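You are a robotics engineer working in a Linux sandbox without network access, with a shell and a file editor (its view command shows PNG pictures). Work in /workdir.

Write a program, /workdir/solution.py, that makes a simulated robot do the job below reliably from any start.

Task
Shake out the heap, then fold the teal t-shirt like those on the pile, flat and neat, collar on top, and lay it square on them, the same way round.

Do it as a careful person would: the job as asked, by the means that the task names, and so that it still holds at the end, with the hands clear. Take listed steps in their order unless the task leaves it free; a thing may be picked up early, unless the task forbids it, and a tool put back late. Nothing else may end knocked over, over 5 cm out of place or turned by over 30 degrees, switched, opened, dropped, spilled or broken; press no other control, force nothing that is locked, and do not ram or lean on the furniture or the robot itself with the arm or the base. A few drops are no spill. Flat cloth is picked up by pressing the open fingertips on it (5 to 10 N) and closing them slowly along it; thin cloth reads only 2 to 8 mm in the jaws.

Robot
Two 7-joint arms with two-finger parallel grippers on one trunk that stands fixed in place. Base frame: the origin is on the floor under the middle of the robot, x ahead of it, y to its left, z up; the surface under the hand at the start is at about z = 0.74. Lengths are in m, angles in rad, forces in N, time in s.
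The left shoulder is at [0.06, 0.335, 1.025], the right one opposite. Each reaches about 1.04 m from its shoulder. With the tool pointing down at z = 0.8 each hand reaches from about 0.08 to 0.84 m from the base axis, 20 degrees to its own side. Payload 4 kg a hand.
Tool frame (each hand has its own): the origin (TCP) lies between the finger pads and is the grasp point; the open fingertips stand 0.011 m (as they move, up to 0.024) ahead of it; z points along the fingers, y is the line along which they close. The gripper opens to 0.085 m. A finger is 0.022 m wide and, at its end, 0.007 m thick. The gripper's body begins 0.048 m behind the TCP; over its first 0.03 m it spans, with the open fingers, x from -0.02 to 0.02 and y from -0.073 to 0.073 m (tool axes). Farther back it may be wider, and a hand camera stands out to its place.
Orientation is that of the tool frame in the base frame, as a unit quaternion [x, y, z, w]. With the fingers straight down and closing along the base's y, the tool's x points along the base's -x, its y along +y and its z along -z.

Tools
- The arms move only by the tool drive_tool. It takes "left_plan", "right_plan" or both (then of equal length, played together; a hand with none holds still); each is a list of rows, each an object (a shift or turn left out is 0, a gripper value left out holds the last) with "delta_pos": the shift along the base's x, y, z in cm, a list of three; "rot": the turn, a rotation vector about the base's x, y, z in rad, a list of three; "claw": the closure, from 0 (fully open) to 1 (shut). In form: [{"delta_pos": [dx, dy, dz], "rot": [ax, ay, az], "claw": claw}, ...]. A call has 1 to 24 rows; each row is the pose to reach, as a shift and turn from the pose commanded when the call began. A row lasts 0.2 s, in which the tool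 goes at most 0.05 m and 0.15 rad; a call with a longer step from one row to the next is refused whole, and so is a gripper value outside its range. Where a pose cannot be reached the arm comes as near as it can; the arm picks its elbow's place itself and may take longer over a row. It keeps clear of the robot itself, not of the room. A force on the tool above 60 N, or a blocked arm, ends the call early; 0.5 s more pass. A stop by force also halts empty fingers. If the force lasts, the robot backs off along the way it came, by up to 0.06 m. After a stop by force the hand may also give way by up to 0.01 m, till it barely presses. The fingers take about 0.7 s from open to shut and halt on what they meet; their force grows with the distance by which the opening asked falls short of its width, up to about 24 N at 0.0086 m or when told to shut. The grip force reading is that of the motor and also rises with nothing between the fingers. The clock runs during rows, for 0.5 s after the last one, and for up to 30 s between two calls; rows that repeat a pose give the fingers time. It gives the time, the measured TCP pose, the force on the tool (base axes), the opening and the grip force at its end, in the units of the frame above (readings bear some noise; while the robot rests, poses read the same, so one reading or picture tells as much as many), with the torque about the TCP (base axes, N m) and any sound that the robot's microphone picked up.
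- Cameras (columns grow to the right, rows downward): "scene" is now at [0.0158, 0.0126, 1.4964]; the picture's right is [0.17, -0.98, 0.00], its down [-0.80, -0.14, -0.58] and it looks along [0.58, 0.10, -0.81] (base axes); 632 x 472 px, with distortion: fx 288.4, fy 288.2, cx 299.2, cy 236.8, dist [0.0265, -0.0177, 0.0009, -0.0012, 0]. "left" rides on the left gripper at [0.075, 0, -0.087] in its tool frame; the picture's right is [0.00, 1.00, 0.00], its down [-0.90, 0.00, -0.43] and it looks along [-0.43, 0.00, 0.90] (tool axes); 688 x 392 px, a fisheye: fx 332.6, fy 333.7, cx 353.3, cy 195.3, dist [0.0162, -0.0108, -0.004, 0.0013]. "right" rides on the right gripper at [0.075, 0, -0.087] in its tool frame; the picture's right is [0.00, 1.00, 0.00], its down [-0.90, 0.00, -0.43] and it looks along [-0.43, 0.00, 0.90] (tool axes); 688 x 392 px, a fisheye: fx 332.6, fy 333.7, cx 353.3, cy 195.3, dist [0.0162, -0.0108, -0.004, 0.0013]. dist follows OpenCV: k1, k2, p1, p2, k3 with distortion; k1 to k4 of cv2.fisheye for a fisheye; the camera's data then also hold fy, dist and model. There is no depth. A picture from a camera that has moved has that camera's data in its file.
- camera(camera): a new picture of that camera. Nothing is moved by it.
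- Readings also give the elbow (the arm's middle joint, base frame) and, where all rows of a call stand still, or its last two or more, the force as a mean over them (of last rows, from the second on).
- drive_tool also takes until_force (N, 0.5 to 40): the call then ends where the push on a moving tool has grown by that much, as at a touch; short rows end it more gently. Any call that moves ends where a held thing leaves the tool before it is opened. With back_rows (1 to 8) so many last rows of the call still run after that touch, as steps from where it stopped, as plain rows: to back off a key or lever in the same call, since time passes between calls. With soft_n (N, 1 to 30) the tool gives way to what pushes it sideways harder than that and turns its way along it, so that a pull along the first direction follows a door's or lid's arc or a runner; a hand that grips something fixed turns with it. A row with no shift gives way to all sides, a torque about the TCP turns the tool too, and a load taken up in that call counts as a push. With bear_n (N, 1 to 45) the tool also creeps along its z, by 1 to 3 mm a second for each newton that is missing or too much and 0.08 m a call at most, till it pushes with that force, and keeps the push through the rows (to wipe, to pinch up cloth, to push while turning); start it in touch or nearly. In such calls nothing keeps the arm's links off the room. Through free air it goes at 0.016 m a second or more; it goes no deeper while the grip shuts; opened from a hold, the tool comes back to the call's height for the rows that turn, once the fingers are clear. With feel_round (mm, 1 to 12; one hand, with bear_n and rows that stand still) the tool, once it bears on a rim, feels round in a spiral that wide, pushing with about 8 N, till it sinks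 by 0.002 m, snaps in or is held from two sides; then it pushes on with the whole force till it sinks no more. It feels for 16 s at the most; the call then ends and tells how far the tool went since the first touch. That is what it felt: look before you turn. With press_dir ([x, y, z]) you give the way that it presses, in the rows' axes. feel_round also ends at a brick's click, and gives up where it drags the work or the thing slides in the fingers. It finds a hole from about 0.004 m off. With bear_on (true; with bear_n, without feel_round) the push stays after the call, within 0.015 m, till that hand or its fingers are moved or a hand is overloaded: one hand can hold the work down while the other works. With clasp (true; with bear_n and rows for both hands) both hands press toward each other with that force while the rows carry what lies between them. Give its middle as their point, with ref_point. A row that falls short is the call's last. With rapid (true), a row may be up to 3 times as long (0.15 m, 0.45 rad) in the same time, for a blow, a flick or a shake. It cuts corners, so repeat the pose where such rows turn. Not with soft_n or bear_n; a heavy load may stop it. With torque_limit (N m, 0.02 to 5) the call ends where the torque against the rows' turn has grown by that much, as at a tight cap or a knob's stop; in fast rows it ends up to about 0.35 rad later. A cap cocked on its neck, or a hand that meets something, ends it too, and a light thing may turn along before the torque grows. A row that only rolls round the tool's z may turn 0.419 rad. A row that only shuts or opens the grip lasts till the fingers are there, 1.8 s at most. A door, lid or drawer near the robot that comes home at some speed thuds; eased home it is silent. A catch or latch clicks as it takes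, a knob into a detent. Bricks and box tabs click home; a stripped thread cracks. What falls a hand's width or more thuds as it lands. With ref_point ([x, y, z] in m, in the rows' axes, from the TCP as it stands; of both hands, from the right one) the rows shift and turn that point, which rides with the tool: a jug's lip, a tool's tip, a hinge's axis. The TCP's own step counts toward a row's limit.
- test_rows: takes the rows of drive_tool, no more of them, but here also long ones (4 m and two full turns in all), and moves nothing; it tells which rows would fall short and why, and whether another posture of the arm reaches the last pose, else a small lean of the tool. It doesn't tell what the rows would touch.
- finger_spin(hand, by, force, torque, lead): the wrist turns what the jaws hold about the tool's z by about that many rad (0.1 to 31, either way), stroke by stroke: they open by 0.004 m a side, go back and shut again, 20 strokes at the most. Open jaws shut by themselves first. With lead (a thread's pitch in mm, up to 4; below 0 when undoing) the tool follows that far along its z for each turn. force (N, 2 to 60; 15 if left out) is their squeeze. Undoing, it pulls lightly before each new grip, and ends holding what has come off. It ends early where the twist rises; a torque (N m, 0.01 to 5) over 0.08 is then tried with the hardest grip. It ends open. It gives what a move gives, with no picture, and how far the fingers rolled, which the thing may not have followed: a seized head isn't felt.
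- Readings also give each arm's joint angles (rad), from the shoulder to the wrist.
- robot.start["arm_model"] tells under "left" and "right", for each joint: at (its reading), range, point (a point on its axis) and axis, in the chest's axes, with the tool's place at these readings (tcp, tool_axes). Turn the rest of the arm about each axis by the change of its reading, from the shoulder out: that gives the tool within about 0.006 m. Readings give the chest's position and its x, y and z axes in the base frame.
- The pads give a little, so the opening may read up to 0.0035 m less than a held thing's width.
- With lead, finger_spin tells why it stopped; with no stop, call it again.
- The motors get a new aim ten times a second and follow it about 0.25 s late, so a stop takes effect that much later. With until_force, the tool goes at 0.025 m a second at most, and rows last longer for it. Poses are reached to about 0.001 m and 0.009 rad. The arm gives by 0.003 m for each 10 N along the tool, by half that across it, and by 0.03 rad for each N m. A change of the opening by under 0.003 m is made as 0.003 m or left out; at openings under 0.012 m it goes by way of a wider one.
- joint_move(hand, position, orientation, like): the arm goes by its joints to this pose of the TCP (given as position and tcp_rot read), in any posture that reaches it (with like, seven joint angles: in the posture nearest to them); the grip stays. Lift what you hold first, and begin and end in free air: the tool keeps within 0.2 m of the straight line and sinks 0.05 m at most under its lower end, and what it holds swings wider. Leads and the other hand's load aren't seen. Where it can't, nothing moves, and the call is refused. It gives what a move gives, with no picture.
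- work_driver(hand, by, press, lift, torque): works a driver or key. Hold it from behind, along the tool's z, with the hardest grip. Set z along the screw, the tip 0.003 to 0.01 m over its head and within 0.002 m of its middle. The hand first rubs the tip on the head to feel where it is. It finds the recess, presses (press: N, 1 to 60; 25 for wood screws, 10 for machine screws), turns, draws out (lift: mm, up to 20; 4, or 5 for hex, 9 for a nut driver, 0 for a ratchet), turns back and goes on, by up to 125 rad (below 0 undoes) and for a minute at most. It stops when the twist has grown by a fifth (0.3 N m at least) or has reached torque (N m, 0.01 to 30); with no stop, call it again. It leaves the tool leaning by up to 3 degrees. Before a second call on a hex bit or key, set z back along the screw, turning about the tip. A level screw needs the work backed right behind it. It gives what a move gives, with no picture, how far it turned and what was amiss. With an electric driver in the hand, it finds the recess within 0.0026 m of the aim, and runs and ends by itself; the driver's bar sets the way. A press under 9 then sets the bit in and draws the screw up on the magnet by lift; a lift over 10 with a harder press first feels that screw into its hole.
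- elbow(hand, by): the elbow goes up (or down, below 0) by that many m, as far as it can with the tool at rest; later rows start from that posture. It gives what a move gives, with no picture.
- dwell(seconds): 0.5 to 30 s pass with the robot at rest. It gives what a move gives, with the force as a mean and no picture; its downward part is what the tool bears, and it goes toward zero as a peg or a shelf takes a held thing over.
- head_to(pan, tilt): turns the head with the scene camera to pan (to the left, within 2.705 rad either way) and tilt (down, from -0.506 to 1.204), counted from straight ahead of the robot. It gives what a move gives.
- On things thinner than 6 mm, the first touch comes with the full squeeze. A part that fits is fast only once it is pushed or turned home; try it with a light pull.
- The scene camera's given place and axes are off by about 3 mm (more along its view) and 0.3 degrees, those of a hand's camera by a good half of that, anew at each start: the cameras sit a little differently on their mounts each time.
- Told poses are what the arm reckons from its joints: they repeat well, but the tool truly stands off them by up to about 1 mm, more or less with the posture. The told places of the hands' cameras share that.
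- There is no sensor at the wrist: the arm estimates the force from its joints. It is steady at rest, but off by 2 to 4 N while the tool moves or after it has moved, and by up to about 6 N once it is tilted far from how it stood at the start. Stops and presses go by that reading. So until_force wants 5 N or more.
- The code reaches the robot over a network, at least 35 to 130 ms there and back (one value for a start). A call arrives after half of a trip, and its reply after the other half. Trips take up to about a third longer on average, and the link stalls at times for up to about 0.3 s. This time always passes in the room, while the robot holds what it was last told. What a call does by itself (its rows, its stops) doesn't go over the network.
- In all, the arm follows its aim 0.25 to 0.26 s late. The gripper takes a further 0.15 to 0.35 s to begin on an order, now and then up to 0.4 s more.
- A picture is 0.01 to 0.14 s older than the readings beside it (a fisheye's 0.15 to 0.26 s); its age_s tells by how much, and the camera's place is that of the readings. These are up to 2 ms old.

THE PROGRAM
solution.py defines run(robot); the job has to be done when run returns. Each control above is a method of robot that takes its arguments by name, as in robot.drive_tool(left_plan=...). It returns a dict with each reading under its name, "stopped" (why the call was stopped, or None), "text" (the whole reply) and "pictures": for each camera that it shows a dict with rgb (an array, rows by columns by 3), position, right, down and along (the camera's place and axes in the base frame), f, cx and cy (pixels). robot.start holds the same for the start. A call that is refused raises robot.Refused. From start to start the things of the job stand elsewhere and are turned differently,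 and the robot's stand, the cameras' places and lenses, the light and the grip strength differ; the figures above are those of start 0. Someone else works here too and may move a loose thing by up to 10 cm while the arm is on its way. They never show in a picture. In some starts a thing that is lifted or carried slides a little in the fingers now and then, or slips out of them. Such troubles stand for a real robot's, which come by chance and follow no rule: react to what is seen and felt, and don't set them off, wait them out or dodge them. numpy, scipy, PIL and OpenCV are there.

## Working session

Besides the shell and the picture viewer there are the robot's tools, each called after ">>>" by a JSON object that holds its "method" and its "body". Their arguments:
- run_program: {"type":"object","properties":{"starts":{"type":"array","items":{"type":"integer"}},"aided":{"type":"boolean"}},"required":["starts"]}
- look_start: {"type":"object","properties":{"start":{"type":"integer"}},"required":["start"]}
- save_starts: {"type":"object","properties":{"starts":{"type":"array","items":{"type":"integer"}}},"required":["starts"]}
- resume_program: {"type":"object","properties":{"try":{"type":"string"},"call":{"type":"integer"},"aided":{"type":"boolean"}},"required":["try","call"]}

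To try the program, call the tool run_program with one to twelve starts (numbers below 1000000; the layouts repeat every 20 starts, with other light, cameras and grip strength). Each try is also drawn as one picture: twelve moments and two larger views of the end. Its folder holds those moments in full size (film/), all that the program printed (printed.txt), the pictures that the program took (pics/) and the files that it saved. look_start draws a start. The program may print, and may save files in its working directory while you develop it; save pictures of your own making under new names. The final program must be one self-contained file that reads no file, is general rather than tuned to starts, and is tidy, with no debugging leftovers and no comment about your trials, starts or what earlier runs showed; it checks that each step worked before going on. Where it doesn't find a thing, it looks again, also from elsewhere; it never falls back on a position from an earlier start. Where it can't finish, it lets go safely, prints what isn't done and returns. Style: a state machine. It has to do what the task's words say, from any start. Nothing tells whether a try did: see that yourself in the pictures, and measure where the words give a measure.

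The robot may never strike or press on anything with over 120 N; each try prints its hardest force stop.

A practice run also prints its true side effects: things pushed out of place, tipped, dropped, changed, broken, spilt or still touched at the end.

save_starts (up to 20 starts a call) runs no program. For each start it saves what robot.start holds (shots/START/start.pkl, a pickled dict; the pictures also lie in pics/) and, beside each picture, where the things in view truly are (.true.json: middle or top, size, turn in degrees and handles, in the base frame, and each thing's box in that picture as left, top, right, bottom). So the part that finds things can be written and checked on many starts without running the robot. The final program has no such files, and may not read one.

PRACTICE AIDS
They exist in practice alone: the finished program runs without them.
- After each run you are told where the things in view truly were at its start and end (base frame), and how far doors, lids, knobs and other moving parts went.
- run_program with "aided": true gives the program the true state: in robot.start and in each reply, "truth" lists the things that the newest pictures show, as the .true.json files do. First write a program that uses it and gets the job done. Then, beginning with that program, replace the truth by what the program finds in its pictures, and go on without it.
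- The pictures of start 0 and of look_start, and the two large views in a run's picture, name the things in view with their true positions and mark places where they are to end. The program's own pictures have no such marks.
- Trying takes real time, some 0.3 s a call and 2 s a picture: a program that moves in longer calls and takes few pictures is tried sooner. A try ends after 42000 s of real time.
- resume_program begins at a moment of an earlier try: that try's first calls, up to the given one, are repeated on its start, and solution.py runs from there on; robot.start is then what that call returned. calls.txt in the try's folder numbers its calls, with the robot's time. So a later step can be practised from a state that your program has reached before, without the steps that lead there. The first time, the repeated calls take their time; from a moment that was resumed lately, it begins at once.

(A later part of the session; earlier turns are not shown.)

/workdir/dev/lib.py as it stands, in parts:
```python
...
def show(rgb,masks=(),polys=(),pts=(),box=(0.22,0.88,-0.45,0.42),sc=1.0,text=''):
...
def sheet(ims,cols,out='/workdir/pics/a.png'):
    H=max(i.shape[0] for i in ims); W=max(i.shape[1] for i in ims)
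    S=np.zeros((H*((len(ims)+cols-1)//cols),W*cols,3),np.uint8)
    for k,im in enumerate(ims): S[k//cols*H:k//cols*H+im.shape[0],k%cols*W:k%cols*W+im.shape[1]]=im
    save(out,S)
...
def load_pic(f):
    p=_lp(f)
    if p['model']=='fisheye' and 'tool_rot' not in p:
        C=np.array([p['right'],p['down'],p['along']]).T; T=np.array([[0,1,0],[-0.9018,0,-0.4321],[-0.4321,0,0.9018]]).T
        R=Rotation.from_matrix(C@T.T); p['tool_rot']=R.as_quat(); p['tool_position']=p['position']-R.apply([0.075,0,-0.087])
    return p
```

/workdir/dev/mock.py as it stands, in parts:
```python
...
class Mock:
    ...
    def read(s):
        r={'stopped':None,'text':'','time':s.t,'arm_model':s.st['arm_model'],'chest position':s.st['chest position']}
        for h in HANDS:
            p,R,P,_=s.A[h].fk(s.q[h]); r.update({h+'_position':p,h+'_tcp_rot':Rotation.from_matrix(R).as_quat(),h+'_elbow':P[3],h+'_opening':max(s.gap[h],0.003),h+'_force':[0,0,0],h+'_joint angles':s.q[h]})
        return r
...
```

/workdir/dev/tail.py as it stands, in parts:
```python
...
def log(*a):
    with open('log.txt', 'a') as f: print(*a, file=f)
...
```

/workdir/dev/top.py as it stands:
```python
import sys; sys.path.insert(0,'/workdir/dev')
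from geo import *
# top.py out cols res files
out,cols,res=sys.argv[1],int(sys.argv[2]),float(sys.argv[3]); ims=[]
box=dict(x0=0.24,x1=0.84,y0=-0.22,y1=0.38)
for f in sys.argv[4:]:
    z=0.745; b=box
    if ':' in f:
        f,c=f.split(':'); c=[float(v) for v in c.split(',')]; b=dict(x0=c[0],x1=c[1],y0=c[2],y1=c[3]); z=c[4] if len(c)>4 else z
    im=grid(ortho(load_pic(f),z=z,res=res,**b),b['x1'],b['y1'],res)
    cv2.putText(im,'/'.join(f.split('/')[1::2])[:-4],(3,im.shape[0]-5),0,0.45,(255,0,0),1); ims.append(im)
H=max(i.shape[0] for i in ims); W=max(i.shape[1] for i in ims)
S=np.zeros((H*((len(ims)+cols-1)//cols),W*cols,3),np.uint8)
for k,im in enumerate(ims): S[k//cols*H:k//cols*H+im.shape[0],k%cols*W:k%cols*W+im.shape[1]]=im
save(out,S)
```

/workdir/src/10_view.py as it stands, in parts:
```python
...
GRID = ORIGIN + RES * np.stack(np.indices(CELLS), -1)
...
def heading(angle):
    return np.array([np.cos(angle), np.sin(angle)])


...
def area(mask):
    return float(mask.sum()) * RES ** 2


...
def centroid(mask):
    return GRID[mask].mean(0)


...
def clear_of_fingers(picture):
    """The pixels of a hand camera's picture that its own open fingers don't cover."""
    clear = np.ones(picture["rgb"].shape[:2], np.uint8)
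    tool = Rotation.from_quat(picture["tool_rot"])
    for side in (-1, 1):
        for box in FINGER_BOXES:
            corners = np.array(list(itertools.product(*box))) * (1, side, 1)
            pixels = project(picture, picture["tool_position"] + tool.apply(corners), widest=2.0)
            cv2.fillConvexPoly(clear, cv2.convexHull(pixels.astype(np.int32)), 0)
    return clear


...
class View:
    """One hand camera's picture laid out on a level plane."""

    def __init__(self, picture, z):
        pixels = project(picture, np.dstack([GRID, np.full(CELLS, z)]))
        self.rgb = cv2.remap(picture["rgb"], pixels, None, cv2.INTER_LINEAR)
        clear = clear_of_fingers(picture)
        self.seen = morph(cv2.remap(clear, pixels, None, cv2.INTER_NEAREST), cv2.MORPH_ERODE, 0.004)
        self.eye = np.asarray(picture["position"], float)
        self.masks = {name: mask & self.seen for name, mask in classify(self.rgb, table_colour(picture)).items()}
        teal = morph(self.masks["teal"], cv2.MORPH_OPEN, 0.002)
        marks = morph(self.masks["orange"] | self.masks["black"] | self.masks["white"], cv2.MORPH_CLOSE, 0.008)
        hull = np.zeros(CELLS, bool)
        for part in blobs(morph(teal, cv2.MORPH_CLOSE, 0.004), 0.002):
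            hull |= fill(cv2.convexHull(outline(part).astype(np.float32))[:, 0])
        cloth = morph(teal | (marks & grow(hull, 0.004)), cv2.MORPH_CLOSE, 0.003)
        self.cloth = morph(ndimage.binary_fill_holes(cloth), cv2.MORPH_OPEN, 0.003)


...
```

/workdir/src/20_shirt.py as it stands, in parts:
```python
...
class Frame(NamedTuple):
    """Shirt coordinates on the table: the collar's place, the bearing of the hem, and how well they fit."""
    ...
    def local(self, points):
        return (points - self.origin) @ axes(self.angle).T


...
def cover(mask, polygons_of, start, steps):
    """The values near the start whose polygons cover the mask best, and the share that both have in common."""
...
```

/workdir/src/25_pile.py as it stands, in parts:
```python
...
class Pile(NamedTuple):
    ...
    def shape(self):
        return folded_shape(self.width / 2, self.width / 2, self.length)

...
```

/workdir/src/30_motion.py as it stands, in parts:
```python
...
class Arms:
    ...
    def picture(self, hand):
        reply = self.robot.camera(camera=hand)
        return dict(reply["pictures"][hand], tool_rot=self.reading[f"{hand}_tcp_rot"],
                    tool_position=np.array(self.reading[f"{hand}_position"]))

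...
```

View /workdir/pics/b.png

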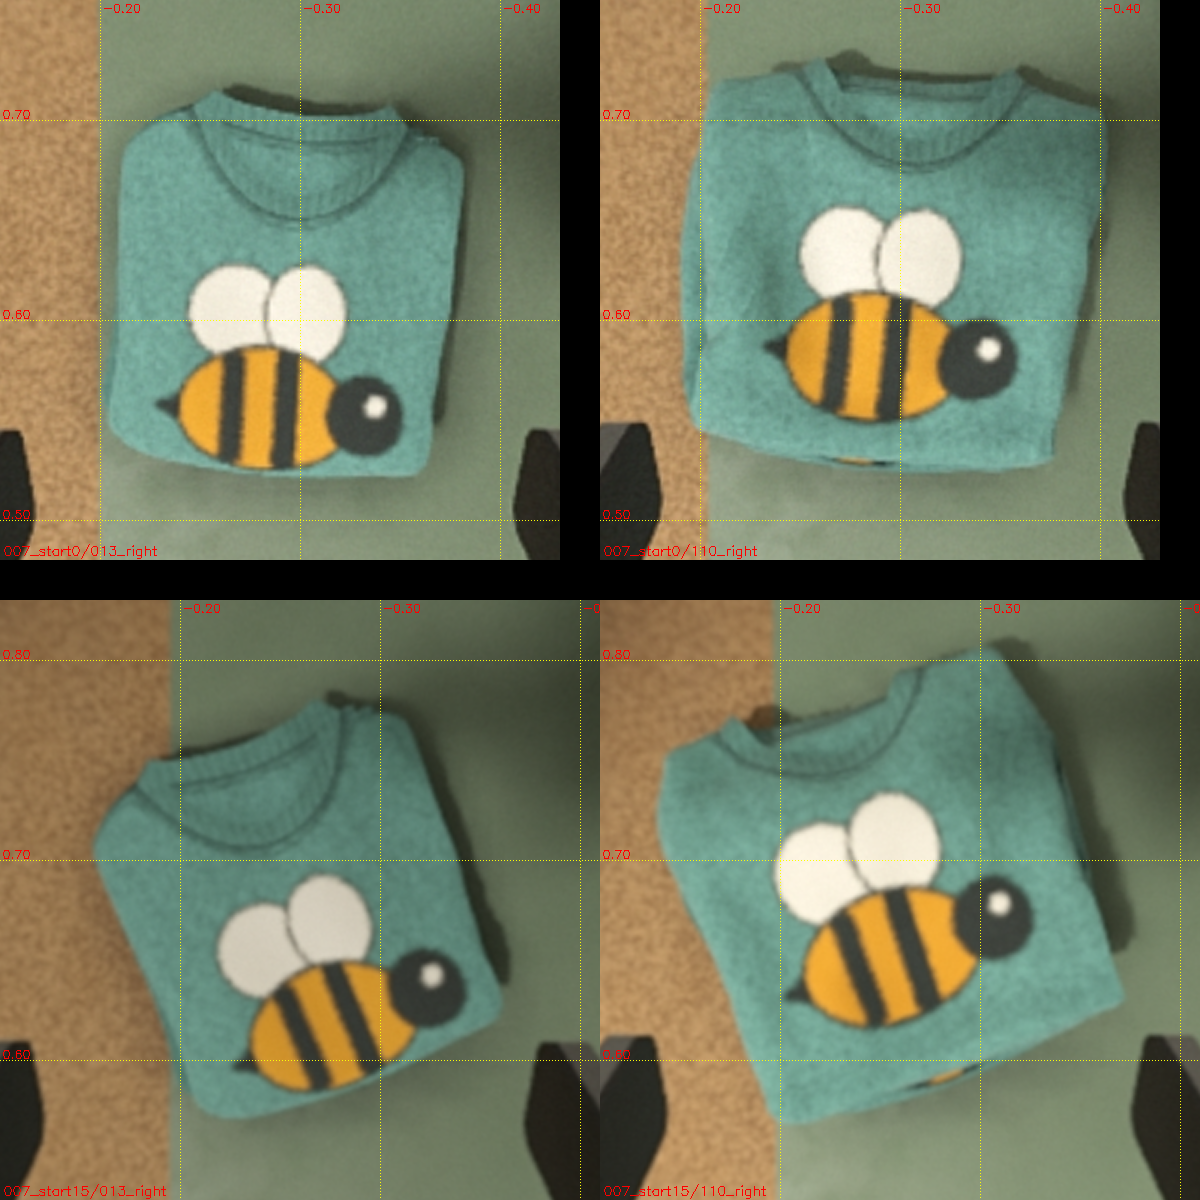

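```bash
cd /workdir && for s in 15 6 0; do echo "=== $s"; cut -c1-170 runs/007_start$s/log.txt | awk '/^#20 /,/^#32 /' | grep -v "^==" ; done; python3 dev/top.py pics/b.png 2 0.0006 runs/007_start15/pics/052_left.png:0.24,0.5,-0.02,0.3 runs/007_start15/pics/053_right.png:0.24,0.55,-0.2,0.1 runs/007_start6/pics/052_left.png:0.24,0.5,-0.02,0.3 runs/007_start6/pics/053_right.png:0.24,0.55,-0.2,0.1; ls runs/007_start6/pics | tr '\n' ' '
```

```text
=== 15
#20 hover/drive t=71.7 L p[0.605 0.018 0.81 ] F[0. 0. 1.] o0.0333 g0 ey0.17 j7 -0.5 R p[0.353 0.04  0.809] F[1. 2. 2.] o0.0328 g0 ey-0.12 j7 -0.9 real 883
#21 pinch/drive t=72.6 L p[0.605 0.018 0.77 ] F[ 0. -0.  1.] o0.0333 g0 ey0.17 j7 -0.5 R p[0.354 0.04  0.77 ] F[ 2. -1.  2.] o0.0328 g0 ey-0.10 j7 -0.9 real 891
    truth [[0.611, 0.007, 0.743], [0.345, 0.032, 0.743], [0.275, 0.276, 0.757], [0.71, 0.259, 0.75]] neck [0.49, 0.186, 0.746] top 0.763 open 0.7
#22 pinch/drive t=73.8 L p[0.605 0.018 0.765] F[-1.  0.  5.] o0.0336 g0 ey0.17 j7 -0.5 R p[0.353 0.04  0.767] F[ 2. -0.  2.] o0.0328 g0 ey-0.09 j7 -0.9 real 912
    truth [[0.611, 0.008, 0.747], [0.343, 0.032, 0.745], [0.275, 0.276, 0.757], [0.71, 0.259, 0.75]] neck [0.49, 0.186, 0.746] top 0.763 open 0.7
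#23 pinch/drive t=75.8 L p[0.606 0.032 0.766] F[-1. -2.  7.] o0.0029 g23 ey0.18 j7 -0.5 R p[0.355 0.055 0.766] F[ 0. -2.  8.] o0.0032 g20 ey-0.09 j7 -0.9 real 956
    truth [[0.606, 0.032, 0.751], [0.347, 0.055, 0.75], [0.275, 0.276, 0.757], [0.71, 0.259, 0.75]] neck [0.49, 0.185, 0.746] top 0.763 open 0.68
#24 pinch/drive t=76.5 L p[0.606 0.035 0.769] F[-0. -0.  0.] o0.0029 g23 ey0.18 j7 -0.5 R p[0.354 0.056 0.77 ] F[ 2.  1. -1.] o0.0032 g20 ey-0.09 j7 -0.9 real 976
    truth [[0.606, 0.034, 0.755], [0.345, 0.055, 0.754], [0.275, 0.276, 0.757], [0.709, 0.259, 0.75]] neck [0.49, 0.185, 0.746] top 0.764 open 0.68
#25 lay_out/drive t=80.9 L p[0.433 0.216 1.155] F[ 2. -1.  0.] o0.0029 g23 ey0.29 j7 -2.1 R p[ 0.526 -0.037  1.155] F[-0.  2.  0.] o0.0032 g20 ey-0.21 j7 1.3 real 1073
    truth [[0.433, 0.218, 1.14], [0.53, -0.045, 1.139], [0.563, -0.052, 0.828], [0.434, 0.239, 0.844]] neck [0.495, 0.093, 0.777] top 1.15 open 0.13
#26 lay_out/drive t=83.8 L p[0.164 0.098 1.155] F[ 1. -2. -0.] o0.0029 g23 ey0.37 j7 -2.7 R p[ 0.258 -0.155  1.154] F[0. 2. 2.] o0.0032 g20 ey-0.33 j7 1.2 real 1129
    truth [[0.16, 0.099, 1.14], [0.257, -0.163, 1.138], [0.304, -0.174, 0.832], [0.205, 0.118, 0.852]] neck [0.227, -0.022, 0.778] top 1.15 open 0.14
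#27 lay_out/drive t=84.8 L p[0.165 0.098 1.104] F[ 1. -1.  0.] o0.0029 g23 ey0.36 j7 -2.7 R p[ 0.256 -0.156  1.103] F[ 0.  4. -1.] o0.0032 g20 ey-0.33 j7 1.3 real 1148
    truth [[0.161, 0.098, 1.089], [0.256, -0.164, 1.088], [0.288, -0.171, 0.778], [0.2, 0.115, 0.798]] neck [0.205, -0.032, 0.726] top 1.099 open 0.12
#28 trail/drive t=88.3 L p[0.584 0.251 0.773] F[-0. -2.  0.] o0.0029 g24 ey0.24 j7 -1.8 R p[ 0.677 -0.003  0.774] F[0. 3. 3.] o0.0032 g20 ey-0.17 j7 1.4 real 1226
    truth [[0.583, 0.253, 0.758], [0.681, -0.011, 0.758], [0.455, -0.114, 0.741], [0.344, 0.189, 0.745]] neck [0.298, -0.006, 0.742] top 0.774 open 0.91
#29 release/drive t=90.8 L p[0.603 0.258 0.823] F[0. 0. 0.] o0.0301 g0 ey0.25 j7 -1.8 R p[0.695 0.004 0.822] F[ 2.  1. -0.] o0.0301 g0 ey-0.16 j7 1.4 real 1248
    truth [[0.594, 0.264, 0.748], [0.692, 0.006, 0.751], [0.458, -0.112, 0.741], [0.344, 0.189, 0.745]] neck [0.299, -0.006, 0.742] top 0.774 open 0.93
#30 look_from/drive t=94.8 L p[0.42 0.21 1.13] F[-1.  1. -0.] o0.0851 g0 ey0.36 j7 -0.6 R p[ 0.42  -0.05   1.131] F[2. 1. 0.] o0.0851 g0 ey-0.29 j7 -1.0 real 1251
#31 hover/drive t=98.7 L p[0.586 0.259 0.81 ] F[0. 1. 1.] o0.0333 g0 ey0.28 j7 -0.4 R p[0.331 0.209 0.809] F[2. 2. 0.] o0.0336 g0 ey-0.03 j7 -0.7 real 1256
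#32 pinch/drive t=99.7 L p[0.586 0.257 0.77 ] F[ 1. -0.  1.] o0.0333 g0 ey0.28 j7 -0.4 R p[0.332 0.209 0.771] F[2. 1. 2.] o0.0336 g0 ey-0.02 j7 -0.7 real 1265
=== 6
#20 hover/drive t=73.1 L p[0.6   0.037 0.809] F[-1.  0.  2.] o0.0332 g0 ey0.18 j7 -0.6 R p[0.347 0.025 0.81 ] F[ 1.  0. -1.] o0.0328 g0 ey-0.12 j7 -0.8 real 916
#21 pinch/drive t=74.8 L p[0.599 0.037 0.77 ] F[ 1. -0.  1.] o0.0332 g0 ey0.17 j7 -0.6 R p[0.346 0.024 0.769] F[ 1.  0. -0.] o0.0328 g0 ey-0.11 j7 -0.7 real 936
    truth [[0.61, 0.028, 0.742], [0.341, 0.024, 0.742], [0.24, 0.273, 0.76], [0.668, 0.266, 0.751]] neck [0.455, 0.181, 0.749] top 0.764 open 0.7
#22 pinch/drive t=76.0 L p[0.599 0.037 0.766] F[-1.  1.  3.] o0.0332 g0 ey0.17 j7 -0.6 R p[0.347 0.026 0.765] F[-0. -1.  6.] o0.0332 g1 ey-0.11 j7 -0.7 real 962
    truth [[0.611, 0.028, 0.742], [0.34, 0.024, 0.742], [0.24, 0.273, 0.76], [0.668, 0.266, 0.751]] neck [0.455, 0.181, 0.749] top 0.764 open 0.7
#23 pinch/drive t=78.0 L p[0.599 0.051 0.766] F[-1. -3.  6.] o0.0032 g36 ey0.18 j7 -0.6 R p[0.346 0.038 0.766] F[ 0. -3.  8.] o0.0040 g4 ey-0.10 j7 -0.8 real 1013
    truth [[0.609, 0.051, 0.742], [0.341, 0.038, 0.743], [0.24, 0.273, 0.76], [0.668, 0.266, 0.751]] neck [0.455, 0.181, 0.749] top 0.764 open 0.67
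#24 pinch/drive t=79.3 L p[0.598 0.053 0.77 ] F[ 0. -1.  0.] o0.0032 g36 ey0.18 j7 -0.6 R p[0.345 0.04  0.77 ] F[ 0.  0. -0.] o0.0024 g35 ey-0.10 j7 -0.8 real 1045
    truth [[0.608, 0.053, 0.746], [0.34, 0.039, 0.747], [0.24, 0.273, 0.76], [0.668, 0.266, 0.751]] neck [0.455, 0.181, 0.749] top 0.764 open 0.67
#25 lay_out/drive t=84.3 L p[0.434 0.217 1.155] F[ 2.  1. -0.] o0.0028 g36 ey0.29 j7 -2.1 R p[ 0.527 -0.038  1.155] F[ 0.  1. -2.] o0.0024 g36 ey-0.22 j7 1.3 real 1158
    truth [[0.432, 0.226, 1.13], [0.529, -0.041, 1.131], [0.551, -0.05, 0.826], [0.45, 0.246, 0.854]] neck [0.481, 0.087, 0.777] top 1.143 open 0.14
#26 lay_out/drive t=86.7 L p[0.164 0.094 1.154] F[ 2.  0. -0.] o0.0028 g37 ey0.37 j7 -2.7 R p[ 0.257 -0.16   1.154] F[-0.  1.  0.] o0.0024 g36 ey-0.33 j7 1.3 real 1202
    truth [[0.156, 0.102, 1.13], [0.253, -0.165, 1.131], [0.249, -0.186, 0.827], [0.122, 0.118, 0.858]] neck [0.168, -0.052, 0.78] top 1.144 open 0.23
#27 lay_out/drive t=87.7 L p[0.164 0.095 1.105] F[-1.  1.  1.] o0.0028 g36 ey0.36 j7 -2.7 R p[ 0.257 -0.159  1.105] F[-0.  0.  1.] o0.0024 g36 ey-0.33 j7 1.3 real 1219
    truth [[0.157, 0.102, 1.081], [0.253, -0.165, 1.081], [0.262, -0.176, 0.776], [0.133, 0.121, 0.806]] neck [0.206, -0.036, 0.729] top 1.095 open 0.15
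#28 trail/drive t=91.5 L p[0.594 0.251 0.772] F[0. 1. 2.] o0.0028 g36 ey0.24 j7 -1.8 R p[ 0.686 -0.002  0.772] F[1. 0. 0.] o0.0024 g36 ey-0.17 j7 1.4 real 1304
    truth [[0.591, 0.26, 0.748], [0.688, -0.005, 0.749], [0.464, -0.109, 0.741], [0.321, 0.226, 0.748]] neck [0.308, -0.005, 0.742] top 0.772 open 0.95
#29 release/drive t=93.2 L p[0.613 0.258 0.823] F[-2.  0.  0.] o0.0300 g0 ey0.25 j7 -1.9 R p[0.703 0.002 0.821] F[-1.  0. -3.] o0.0304 g0 ey-0.17 j7 1.4 real 1329
    truth [[0.599, 0.266, 0.743], [0.69, 0.002, 0.75], [0.464, -0.108, 0.741], [0.321, 0.226, 0.748]] neck [0.308, -0.005, 0.742] top 0.772 open 0.95
#30 look_from/drive t=97.2 L p[0.42 0.21 1.13] F[2. 1. 0.] o0.0848 g0 ey0.36 j7 -0.5 R p[ 0.421 -0.05   1.132] F[ 0. -0. -1.] o0.0852 g0 ey-0.29 j7 -1.0 real 1332
#31 hover/drive t=101.8 L p[0.594 0.257 0.81 ] F[0. 0. 2.] o0.0324 g0 ey0.28 j7 -0.4 R p[0.32  0.234 0.811] F[-0.  1.  1.] o0.0336 g0 ey-0.02 j7 -0.8 real 1338
#32 pinch/drive t=102.8 L p[0.595 0.257 0.77 ] F[1. 2. 2.] o0.0324 g0 ey0.28 j7 -0.4 R p[0.32  0.233 0.77 ] F[ 2. -0.  1.] o0.0336 g0 ey-0.01 j7 -0.8 real 1345
=== 0
#20 hover/drive t=73.0 L p[0.335 0.004 0.81 ] F[-0.  0.  0.] o0.0331 g0 ey0.15 j7 -0.8 R p[ 0.585 -0.01   0.811] F[-1.  0. -0.] o0.0324 g0 ey-0.15 j7 -0.6 real 860
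#21 pinch/drive t=74.7 L p[0.334 0.002 0.77 ] F[ 2. -0.  1.] o0.0331 g0 ey0.13 j7 -0.8 R p[ 0.584 -0.01   0.769] F[0. 0. 0.] o0.0328 g0 ey-0.14 j7 -0.6 real 881
    truth [[0.321, -0.001, 0.743], [0.592, -0.013, 0.748], [0.7, 0.247, 0.742], [0.277, 0.26, 0.758]] neck [0.481, 0.199, 0.742] top 0.77 open 0.74
#22 pinch/drive t=75.8 L p[0.334 0.002 0.766] F[ 1. -1.  2.] o0.0331 g0 ey0.13 j7 -0.8 R p[ 0.585 -0.009  0.765] F[-2. -0.  7.] o0.0328 g0 ey-0.14 j7 -0.6 real 903
    truth [[0.321, -0.001, 0.743], [0.595, -0.014, 0.75], [0.7, 0.247, 0.742], [0.277, 0.26, 0.758]] neck [0.481, 0.199, 0.742] top 0.77 open 0.74
#23 pinch/drive t=77.8 L p[0.336 0.017 0.767] F[ 0. -2.  5.] o0.0023 g18 ey0.14 j7 -0.8 R p[0.587 0.004 0.766] F[-2. -0.  6.] o0.0027 g20 ey-0.14 j7 -0.6 real 948
    truth [[0.323, 0.018, 0.747], [0.593, 0.003, 0.75], [0.7, 0.247, 0.742], [0.277, 0.259, 0.758]] neck [0.481, 0.2, 0.742] top 0.77 open 0.72
#24 pinch/drive t=78.7 L p[0.336 0.02  0.77 ] F[ 0. -1. -2.] o0.0023 g18 ey0.14 j7 -0.8 R p[0.585 0.005 0.769] F[-0. -0. -0.] o0.0027 g21 ey-0.13 j7 -0.6 real 969
    truth [[0.323, 0.02, 0.751], [0.591, 0.004, 0.753], [0.7, 0.247, 0.742], [0.277, 0.259, 0.758]] neck [0.481, 0.2, 0.742] top 0.77 open 0.72
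#25 lay_out/drive t=82.8 L p[0.433 0.217 1.155] F[ 1. -2. -2.] o0.0023 g18 ey0.32 j7 0.9 R p[ 0.527 -0.037  1.155] F[-2.  1. -0.] o0.0027 g21 ey-0.18 j7 -1.7 real 1060
    truth [[0.428, 0.229, 1.136], [0.529, -0.043, 1.139], [0.529, -0.09, 0.834], [0.404, 0.242, 0.838]] neck [0.487, 0.084, 0.77] top 1.149 open 0.14
#26 lay_out/drive t=85.1 L p[0.165 0.098 1.154] F[ 1. -0. -1.] o0.0023 g18 ey0.35 j7 0.4 R p[ 0.257 -0.156  1.154] F[ 0.  1. -1.] o0.0027 g21 ey-0.32 j7 -1.9 real 1105
    truth [[0.155, 0.109, 1.136], [0.255, -0.163, 1.139], [0.225, -0.217, 0.834], [0.104, 0.103, 0.839]] neck [0.169, -0.054, 0.771] top 1.149 open 0.16
#27 lay_out/drive t=86.8 L p[0.164 0.098 1.104] F[ 1. -1. -0.] o0.0023 g18 ey0.35 j7 0.4 R p[ 0.257 -0.156  1.104] F[ 2.  0. -0.] o0.0027 g21 ey-0.32 j7 -1.8 real 1137
    truth [[0.155, 0.109, 1.086], [0.255, -0.163, 1.089], [0.249, -0.209, 0.782], [0.139, 0.123, 0.786]] neck [0.221, -0.034, 0.725] top 1.099 open 0.15
#28 trail/drive t=90.5 L p[0.584 0.251 0.772] F[0. 1. 1.] o0.0027 g18 ey0.30 j7 1.0 R p[ 0.677 -0.003  0.773] F[ 0.  0. -2.] o0.0027 g21 ey-0.12 j7 -1.6 real 1219
    truth [[0.579, 0.264, 0.753], [0.678, -0.008, 0.757], [0.45, -0.179, 0.753], [0.304, 0.229, 0.748]] neck [0.304, -0.006, 0.742] top 0.767 open 0.94
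#29 release/drive t=92.1 L p[0.603 0.258 0.823] F[2. 1. 0.] o0.0296 g0 ey0.31 j7 1.0 R p[0.695 0.004 0.823] F[-1. -0. -0.] o0.0300 g0 ey-0.13 j7 -1.6 real 1246
    truth [[0.593, 0.266, 0.753], [0.698, 0.009, 0.749], [0.453, -0.179, 0.752], [0.303, 0.229, 0.748]] neck [0.304, -0.006, 0.742] top 0.76 open 0.99
#30 look_from/drive t=95.1 L p[0.42 0.21 1.13] F[ 2. -1. -1.] o0.0850 g0 ey0.36 j7 -0.6 R p[ 0.42  -0.05   1.131] F[ 1.  2. -0.] o0.0850 g0 ey-0.29 j7 -1.0 real 1249
#31 hover/drive t=99.0 L p[0.595 0.257 0.81 ] F[-0.  1.  1.] o0.0335 g0 ey0.27 j7 -0.4 R p[0.311 0.238 0.81 ] F[0. 0. 1.] o0.0328 g0 ey-0.02 j7 -0.8 real 1253
#32 pinch/drive t=100.0 L p[0.593 0.256 0.77 ] F[-0.  2.  0.] o0.0335 g0 ey0.27 j7 -0.4 R p[0.311 0.237 0.77 ] F[-2. -0.  1.] o0.0328 g0 ey-0.01 j7 -0.8 real 1265
000_left.json 000_left.png 000_right.json 000_right.png 000_scene.json 000_scene.png 006_left.json 006_left.png 007_right.json 007_right.png 009_left.json 009_left.png 010_right.json 010_right.png 013_right.json 013_right.png 024_scene.json 024_scene.png 028_scene.json 028_scene.png 036_left.json 036_left.png 037_right.json 037_right.png 053_left.json 053_left.png 054_right.json 054_right.png 065_left.json 065_left.png 066_right.json 066_right.png 078_left.json 078_left.png 079_right.json 079_right.png 090_left.json 090_left.png 091_right.json 091_right.png 098_right.json 098_right.png 100_scene.json 100_scene.png 102_scene.json 102_scene.png 108_right.json 108_right.png 110_right.json 110_right.png Traceback (most recent call last):
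  File "/workdir/dev/top.py", line 10, in <module>
    im=grid(ortho(load_pic(f),z=z,res=res,**b),b['x1'],b['y1'],res)
                  ~~~~~~~~^^^
  File "/workdir/dev/geo.py", line 3, in load_pic
    d=json.load(open(png[:-4]+'.json'))
                ~~~~^^^^^^^^^^^^^^^^^^
FileNotFoundError: [Errno 2] No such file or directory: 'runs/007_start15/pics/052_left.json'
```

```bash
cd /workdir && python3 - <<'EOF'
import re,glob
for f in sorted(glob.glob('runs/007*/log.txt')):
    print(f)
    for hand in 'LR':
        seq=[];out=[]
        for l in open(f):
            m=re.match(r'#(\d+) (\w+)/',l)
            if not m: continue
            g=re.search(hand+r' p\[.*?\] F\[(.*?)\] o([\d.]+) g(-?\d+)',l)
            o=float(g.group(2))
            if o<0.012: seq.append('%.1f/%s'%(o*1000,g.group(3)))
            elif seq: out.append('#%s '%m.group(1)+' '.join(seq)); seq=[]
        if seq: out.append(' '.join(seq))
        print('  ',hand,' | '.join(out))
EOF
grep -h "stopped\|!!" runs/007*/log.txt | sort | uniq -c; sed -n 1,30p runs/007_start19/log.txt | cut -c1-170
```

```text
runs/007_start0/log.txt
   L #17 4.3/19 4.3/19 4.3/19 4.3/19 4.3/20 4.3/19 3.9/18 3.9/19 | #29 2.3/18 2.3/18 2.3/18 2.3/18 2.3/18 2.7/18 | #37 2.3/24 2.3/24 2.3/24 | #45 2.3/23 2.3/23 2.3/22 | #54 2.3/19 2.3/20 2.3/20 | #65 4.3/24 4.3/24 4.3/24 3.9/24 4.3/24
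   R #17 3.5/24 3.5/24 3.5/24 3.5/24 3.5/24 3.5/24 3.5/24 3.5/24 | #29 2.7/20 2.7/21 2.7/21 2.7/21 2.7/21 2.7/21 | #37 2.0/22 2.0/22 2.0/22 | #45 2.7/20 2.7/20 2.7/19 | #54 2.7/17 2.7/17 2.7/18 | #65 8.2/4 8.2/3 7.4/3 7.4/2 8.2/3
runs/007_start10/log.txt
   L #17 3.5/35 3.5/33 3.5/34 3.5/34 3.5/34 3.5/34 3.1/34 3.1/33 | #29 2.3/34 2.0/33 2.0/34 2.0/34 2.0/33 2.0/33 | #37 2.3/33 2.3/33 2.3/34 | #45 2.3/35 2.3/34 2.3/34 | #54 3.9/6 3.1/4 2.3/34
   R #17 3.5/34 3.5/34 3.5/34 3.5/34 3.5/33 3.5/34 3.5/34 3.5/34 | #29 2.7/34 2.7/34 2.7/34 2.7/34 2.7/34 2.7/34 | #37 2.0/34 2.0/34 2.0/34 | #45 3.1/4 3.1/4 3.5/4 | #54 1.6/34 1.6/34 1.6/34 | 0.0/27 0.0/26
runs/007_start15/log.txt
   L #17 4.0/21 3.5/20 3.5/20 3.5/20 3.5/21 3.5/20 3.5/20 3.5/20 | #29 2.9/23 2.9/23 2.9/23 2.9/23 2.9/23 2.9/24 | #37 2.9/24 2.9/25 2.9/25 | #45 2.4/25 2.4/25 2.4/25 | #54 2.4/24 2.4/25 2.4/25 | #65 4.8/16 4.8/17 4.8/16 4.5/15 4.5/15
   R #17 4.0/20 4.0/20 4.0/20 4.0/20 4.0/20 4.0/20 4.0/20 4.0/20 | #29 3.2/20 3.2/20 3.2/20 3.2/20 3.2/20 3.2/20 | #37 4.8/4 2.4/25 2.4/26 | #45 5.6/3 2.4/25 2.4/25 | #54 5.6/4 3.2/25 3.2/24 | #65 8.3/4 8.0/3 7.7/3 4.5/23 4.0/23
runs/007_start19/log.txt
   L #17 3.9/13 3.9/12 3.9/12 3.9/12 3.9/12 3.9/12 3.3/21 3.3/21 | 6.9/2 6.9/2 0.0/11
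   R #17 3.9/20 3.9/20 3.6/21 3.6/21 3.6/21 3.6/21 3.6/20 3.6/21 | 3.6/21 3.6/20 3.3/21
runs/007_start5/log.txt
   L #17 4.3/23 4.0/23 4.0/24 4.0/23 4.0/23 4.0/23 4.0/23 4.0/22 | #29 2.3/30 2.3/31 2.3/30 2.3/31 2.3/30 2.3/30 | #37 2.6/33 2.6/33 2.6/33 | #45 2.3/22 2.3/22 2.3/22 | #54 2.3/32 2.3/32 2.3/31 | #64 2.6/7 2.6/7 2.6/7 2.6/6 2.6/7
   R #17 3.6/25 3.6/26 3.6/25 3.6/25 3.6/25 3.6/25 3.6/25 3.6/25 | #29 2.3/32 2.3/32 2.3/32 2.3/31 2.3/31 2.3/31 | #37 2.3/29 2.0/29 2.0/28 | #45 2.3/28 2.3/27 2.3/28 | #54 2.0/30 2.3/30 2.3/30 | #64 2.6/7 2.6/7 2.6/7 2.6/7 2.6/7
runs/007_start6/log.txt
   L #17 3.2/36 3.2/36 3.2/36 3.2/36 3.2/36 3.2/36 3.2/35 3.2/36 | #29 3.2/36 3.2/36 2.8/36 2.8/37 2.8/36 2.8/36 | #37 2.4/36 2.4/36 2.4/36 | #45 3.6/6 3.6/5 3.6/5 | #54 2.8/36 2.8/36 2.8/36 | #64 3.2/36 3.2/36 3.2/36 3.2/35 3.2/36
   R #17 4.0/31 4.0/31 4.0/31 4.0/31 4.0/31 4.0/31 4.0/31 4.0/31 | #29 4.0/4 2.4/35 2.4/36 2.4/36 2.4/36 2.4/36 | #37 4.4/6 4.4/6 4.4/6 | #45 4.8/11 4.8/10 4.8/10 | #54 2.4/36 2.4/36 2.4/36 | #64 2.8/12 2.8/12 2.8/12 2.8/12 2.8/13
      5    !! stopped stopped in row 4 (left hand): the force on the tool changed by as much as was asked; the commanded pose now lies on the row's line, as far along as th
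      1    !! stopped stopped in row 4 (right hand): the force on the tool changed by as much as was asked; the commanded pose now lies on the row's line, as far along as t
#1 go_home/joint t=8.4 L p[0.45  0.2   1.054] F[-0.  1.  1.] o0.0852 g0 ey0.31 j7 -0.3 R p[ 0.434 -0.15   1.053] F[-0. -0. -0.] o0.0852 g0 ey-0.34 j7 2.5 real 6
    truth [[0.449, -0.012, 0.743], [0.541, -0.016, 0.741], [0.614, -0.053, 0.744], [0.511, 0.115, 0.741]] neck [0.64, 0.06, 0.751] top 0.857 open 0.23
#2 go_home/joint t=17.3 L p[0.45  0.2   1.054] F[-1.  2.  2.] o0.0852 g0 ey0.31 j7 -0.3 R p[ 0.45  -0.2    1.054] F[-0. -0. -1.] o0.0852 g0 ey-0.30 j7 -0.3 real 12
#3 look_from/drive t=19.1 L p[0.41 0.16 1.13] F[-2. -1.  2.] o0.0852 g0 ey0.35 j7 -0.7 R p[ 0.409 -0.099  1.131] F[-1. -0. -0.] o0.0852 g0 ey-0.33 j7 -0.9 real 13
#4 look_from/drive t=21.4 L p[0.631 0.13  1.13 ] F[-3.  1.  3.] o0.0852 g0 ey0.27 j7 -0.5 R p[ 0.63  -0.131  1.129] F[-1. -0.  0.] o0.0852 g0 ey-0.27 j7 -0.5 real 16
#5 look_from/drive t=23.5 L p[0.63  0.13  1.129] F[-3.  0.  2.] o0.0852 g0 ey0.27 j7 -0.5 R p[ 0.55  -0.27   1.011] F[-1.  0.  1.] o0.0852 g0 ey-0.32 j7 -0.3 real 20
== after survey {'pile': Pile(frame=Frame(origin=array([ 0.68 , -0.231]), angle=np.float64(-2.6308937268171966), match=np.float64(0.9544378698224852)), width=0.1683893268
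#6 hover/drive t=27.8 L p[0.508 0.115 0.811] F[-1.  1.  0.] o0.0447 g0 ey0.18 j7 -1.9 R p[ 0.602 -0.043  0.811] F[0. 1. 1.] o0.0456 g0 ey-0.16 j7 -1.4 real 32
#7 pinch/drive t=28.7 L p[0.51  0.115 0.771] F[-1. -0.  1.] o0.0447 g0 ey0.18 j7 -1.9 R p[ 0.601 -0.045  0.771] F[ 0.  0. -0.] o0.0456 g0 ey-0.16 j7 -1.4 real 52
    truth [[0.449, -0.012, 0.743], [0.541, -0.016, 0.741], [0.615, -0.052, 0.741], [0.511, 0.115, 0.741]] neck [0.64, 0.06, 0.751] top 0.843 open 0.23
#8 pinch/drive t=29.9 L p[0.509 0.115 0.767] F[-0. -1.  1.] o0.0447 g0 ey0.18 j7 -1.9 R p[ 0.602 -0.045  0.765] F[ 1. -1.  5.] o0.0456 g1 ey-0.16 j7 -1.4 real 79
    truth [[0.449, -0.012, 0.743], [0.541, -0.017, 0.741], [0.614, -0.052, 0.741], [0.51, 0.114, 0.741]] neck [0.64, 0.06, 0.75] top 0.84 open 0.23
#9 pinch/drive t=34.1 L p[0.509 0.115 0.766] F[-2. -2.  7.] o0.0039 g13 ey0.18 j7 -1.9 R p[ 0.603 -0.045  0.766] F[3. 1. 6.] o0.0039 g20 ey-0.16 j7 -1.4 real 202
    truth [[0.449, -0.012, 0.743], [0.542, -0.018, 0.741], [0.61, -0.056, 0.742], [0.51, 0.111, 0.741]] neck [0.64, 0.06, 0.751] top 0.838 open 0.21
#10 pinch/drive t=34.9 L p[0.509 0.116 0.77 ] F[-0. -0. -0.] o0.0039 g12 ey0.18 j7 -1.9 R p[ 0.6   -0.045  0.768] F[0. 0. 1.] o0.0039 g20 ey-0.16 j7 -1.4 real 231
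    truth [[0.449, -0.012, 0.743], [0.542, -0.018, 0.742], [0.608, -0.057, 0.744], [0.51, 0.113, 0.746]] neck [0.64, 0.06, 0.751] top 0.838 open 0.21
#11 shake_out/drive t=37.7 L p[0.48  0.182 1.156] F[-1. -0. -0.] o0.0039 g12 ey0.27 j7 -1.8 R p[ 0.48  -0.003  1.156] F[ 0. -1. -1.] o0.0036 g21 ey-0.17 j7 -2.2 real 314
    truth [[0.496, 0.215, 0.865], [0.447, -0.026, 0.874], [0.48, -0.017, 1.131], [0.48, 0.179, 1.131]] neck [0.572, 0.062, 0.992] top 1.152 open 0.23
#12 stretch/drive t=44.5 L p[0.48  0.324 1.154] F[-1. -3.  1.] o0.0039 g12 ey0.31 j7 -1.5 R p[ 0.48  -0.143  1.155] F[-0.  4. -0.] o0.0036 g21 ey-0.25 j7 -1.9 real 476
   !! stopped stopped in row 4 (right hand): the force on the tool changed by as much as was asked; the commanded pose now lies on the row's line, as far along as t
    truth [[0.462, 0.223, 0.892], [0.472, -0.035, 0.891], [0.48, -0.157, 1.131], [0.481, 0.32, 1.13]] neck [0.498, 0.084, 1.079] top 1.153 open 0.16
    truth [[0.463, 0.225, 0.891], [0.475, -0.032, 0.889], [0.48, -0.157, 1.131], [0.481, 0.32, 1.13]] neck [0.504, 0.084, 1.082] top 1.152 open 0.17
#13 shake/drive t=45.4 L p[0.48  0.308 1.155] F[ 0. -0. -0.] o0.0039 g12 ey0.30 j7 -1.5 R p[ 0.48  -0.129  1.155] F[ 1.  0. -1.] o0.0036 g21 ey-0.24 j7 -1.9 real 499
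    truth [[0.464, 0.225, 0.874], [0.476, -0.039, 0.875], [0.479, -0.142, 1.13], [0.48, 0.304, 1.13]] neck [0.505, 0.084, 1.057] top 1.15 open 0.17
#14 shake/drive t=52.2 L p[0.48  0.306 1.155] F[-1. -1.  1.] o0.0039 g12 ey0.30 j7 -1.5 R p[ 0.48  -0.125  1.155] F[-1.  0. -1.] o0.0036 g21 ey-0.24 j7 -1.9 real 648
    truth [[0.442, 0.225, 0.873], [0.453, -0.037, 0.874], [0.479, -0.139, 1.13], [0.48, 0.302, 1.13]] neck [0.501, 0.085, 1.052] top 1.15 open 0.2
    truth [[0.437, 0.224, 0.874], [0.448, -0.038, 0.875], [0.479, -0.139, 1.13], [0.48, 0.302, 1.13]] neck [0.498, 0.084, 1.051] top 1.15 open 0.2
#15 trail_sideways/drive t=56.0 L p[ 0.701 -0.152  1.121] F[-3.  0.  1.] o0.0033 g21 ey0.14 j7 -0.6 R p[ 0.281 -0.159  1.124] F[ 2. -3.  1.] o0.0036 g20 ey-0.36 j7 -2.7 r
    truth [[0.618, -0.162, 0.844], [0.359, -0.14, 0.85], [0.274, -0.171, 1.1], [0.711, -0.165, 1.097]] neck [0.485, -0.171, 1.036] top 1.12 open 0.17
#16 trail/drive t=59.4 L p[0.712 0.241 0.772] F[-3.  1.  2.] o0.0033 g21 ey0.28 j7 -0.1 R p[0.279 0.228 0.771] F[ 1. -1. -0.] o0.0036 g21 ey-0.07 j7 -2.2 real 823
```

```bash
cd /workdir && python3 - <<'EOF'
import re
s=open('src/10_view.py').read()
s=s.replace('''    """The pixels of a hand camera's picture that its own open fingers don't cover."""
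    clear = np.ones(picture["rgb"].shape[:2], np.uint8)
    tool = Rotation.from_quat(picture["tool_rot"])
''','''    """The pixels of a picture that the open fingers of the camera's own hand don't cover."""
    clear = np.ones(picture["rgb"].shape[:2], np.uint8)
    if "tool_rot" not in picture:
        return clear
    tool = Rotation.from_quat(picture["tool_rot"])
''').replace('''"""One hand camera's picture laid out on a level plane."""''','''"""One picture laid out on a level plane."""''')
open('src/10_view.py','w').write(s)
EOF
cat > /tmp/p1.py <<'EOF'
import sys,pickle,json
exec(open('/workdir/dev/lib.py').read())
P=json.load(open('/workdir/dev/piles.json'))
ims=[]
fs=[(f'/workdir/shots/{k}/pics/000_scene.png',k) for k in range(20)]+[(f,int(f.split('start')[1].split('/')[0])) for f in sorted(glob.glob('/workdir/runs/007_start*/pics/10*_scene.png'))]
for f,k in fs:
    if str(k) not in P: continue
    x,y,a=P[str(k)]; fr=Frame(np.array([x,y])+0.096*heading(a),a+np.pi)
    v=View(load_pic(f),0.779); near=np.linalg.norm(GRID-(x,y),axis=-1)<0.16
    o=v.masks['orange']&v.cloth&near; w=v.masks['white']&v.cloth&near; b=v.masks['black']&v.cloth&near
    print(k,'orange %.4f wings %.4f black %.4f'%(area(o),area(w),area(b)), fr.local(centroid(o)) if o.any() else None, fr.local(centroid(w)) if w.any() else None)
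    ims.append(show(v.rgb,[o,w],box=(x-0.13,x+0.13,y-0.13,y+0.13),sc=0.75,text=str(k)))
sheet(ims,7)
for f in sorted(glob.glob('/workdir/runs/007_start*/pics/013_right.png')):
    k=int(f.split('start')[1].split('/')[0]); x,y,a=P[str(k)]; fr=Frame(np.array([x,y])+0.096*heading(a),a+np.pi)
    v=View(load_pic(f),0.779); near=np.linalg.norm(GRID-(x,y),axis=-1)<0.16
    o=v.masks['orange']&v.cloth&near; w=v.masks['white']&v.cloth&near; b=v.masks['black']&v.cloth&near
    print('hand',k,'orange %.4f wings %.4f black %.4f'%(area(o),area(w),area(b)), fr.local(centroid(o)), fr.local(centroid(w)))
EOF
python3 /tmp/p1.py
```

```text
0 orange 0.0027 wings 0.0030 black 0.0009 [ 0.156 -0.011] [ 0.101 -0.012]
1 orange 0.0027 wings 0.0027 black 0.0032 [ 0.168 -0.007] [ 0.118 -0.007]
2 orange 0.0026 wings 0.0033 black 0.0011 [ 0.165 -0.005] [ 0.108 -0.002]
3 orange 0.0034 wings 0.0033 black 0.0036 [ 0.158 -0.003] [ 0.103 -0.011]
5 orange 0.0028 wings 0.0028 black 0.0018 [ 0.169 -0.004] [ 0.12  -0.002]
6 orange 0.0033 wings 0.0034 black 0.0017 [0.157 0.002] [0.099 0.003]
9 orange 0.0028 wings 0.0029 black 0.0036 [ 0.153 -0.005] [ 0.101 -0.005]
10 orange 0.0027 wings 0.0029 black 0.0001 [ 0.154 -0.01 ] [ 0.106 -0.007]
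11 orange 0.0027 wings 0.0028 black 0.0019 [ 0.162 -0.001] [ 0.111 -0.   ]
12 orange 0.0026 wings 0.0028 black 0.0002 [ 0.162 -0.004] [ 0.112 -0.001]
13 orange 0.0026 wings 0.0033 black 0.0028 [ 0.165 -0.004] [ 0.112 -0.008]
14 orange 0.0026 wings 0.0029 black 0.0017 [ 0.167 -0.005] [ 0.116 -0.005]
15 orange 0.0035 wings 0.0023 black 0.0030 [0.154 0.   ] [ 0.105 -0.008]
16 orange 0.0028 wings 0.0029 black 0.0011 [ 0.157 -0.008] [ 0.108 -0.007]
17 orange 0.0028 wings 0.0027 black 0.0028 [ 0.162 -0.006] [ 0.111 -0.002]
18 orange 0.0024 wings 0.0031 black 0.0000 [ 0.163 -0.004] [ 0.113 -0.002]
19 orange 0.0031 wings 0.0029 black 0.0012 [ 0.156 -0.007] [ 0.108 -0.006]
0 orange 0.0027 wings 0.0029 black 0.0009 [ 0.156 -0.011] [ 0.105 -0.01 ]
0 orange 0.0026 wings 0.0031 black 0.0001 [ 0.156 -0.011] [ 0.106 -0.009]
15 orange 0.0034 wings 0.0029 black 0.0011 [ 0.154 -0.   ] [0.104 0.002]
15 orange 0.0029 wings 0.0033 black 0.0008 [ 0.154 -0.001] [0.104 0.003]
5 orange 0.0026 wings 0.0031 black 0.0003 [ 0.17  -0.004] [ 0.12  -0.002]
5 orange 0.0000 wings 0.0010 black 0.0037 None [0.086 0.048]
6 orange 0.0033 wings 0.0030 black 0.0009 [0.156 0.001] [0.106 0.002]
6 orange 0.0000 wings 0.0036 black 0.0055 None [0.107 0.029]
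hand 0 orange 0.0025 wings 0.0031 black 0.0000 [ 0.157 -0.005] [ 0.11  -0.002]
hand 10 orange 0.0025 wings 0.0031 black 0.0003 [ 0.158 -0.006] [ 0.111 -0.003]
hand 15 orange 0.0025 wings 0.0031 black 0.0003 [ 0.157 -0.006] [ 0.11  -0.003]
hand 19 orange 0.0025 wings 0.0030 black 0.0001 [ 0.158 -0.007] [ 0.111 -0.004]
hand 5 orange 0.0025 wings 0.0032 black 0.0000 [ 0.158 -0.007] [ 0.111 -0.003]
hand 6 orange 0.0025 wings 0.0031 black 0.0000 [ 0.157 -0.005] [ 0.11  -0.002]
```

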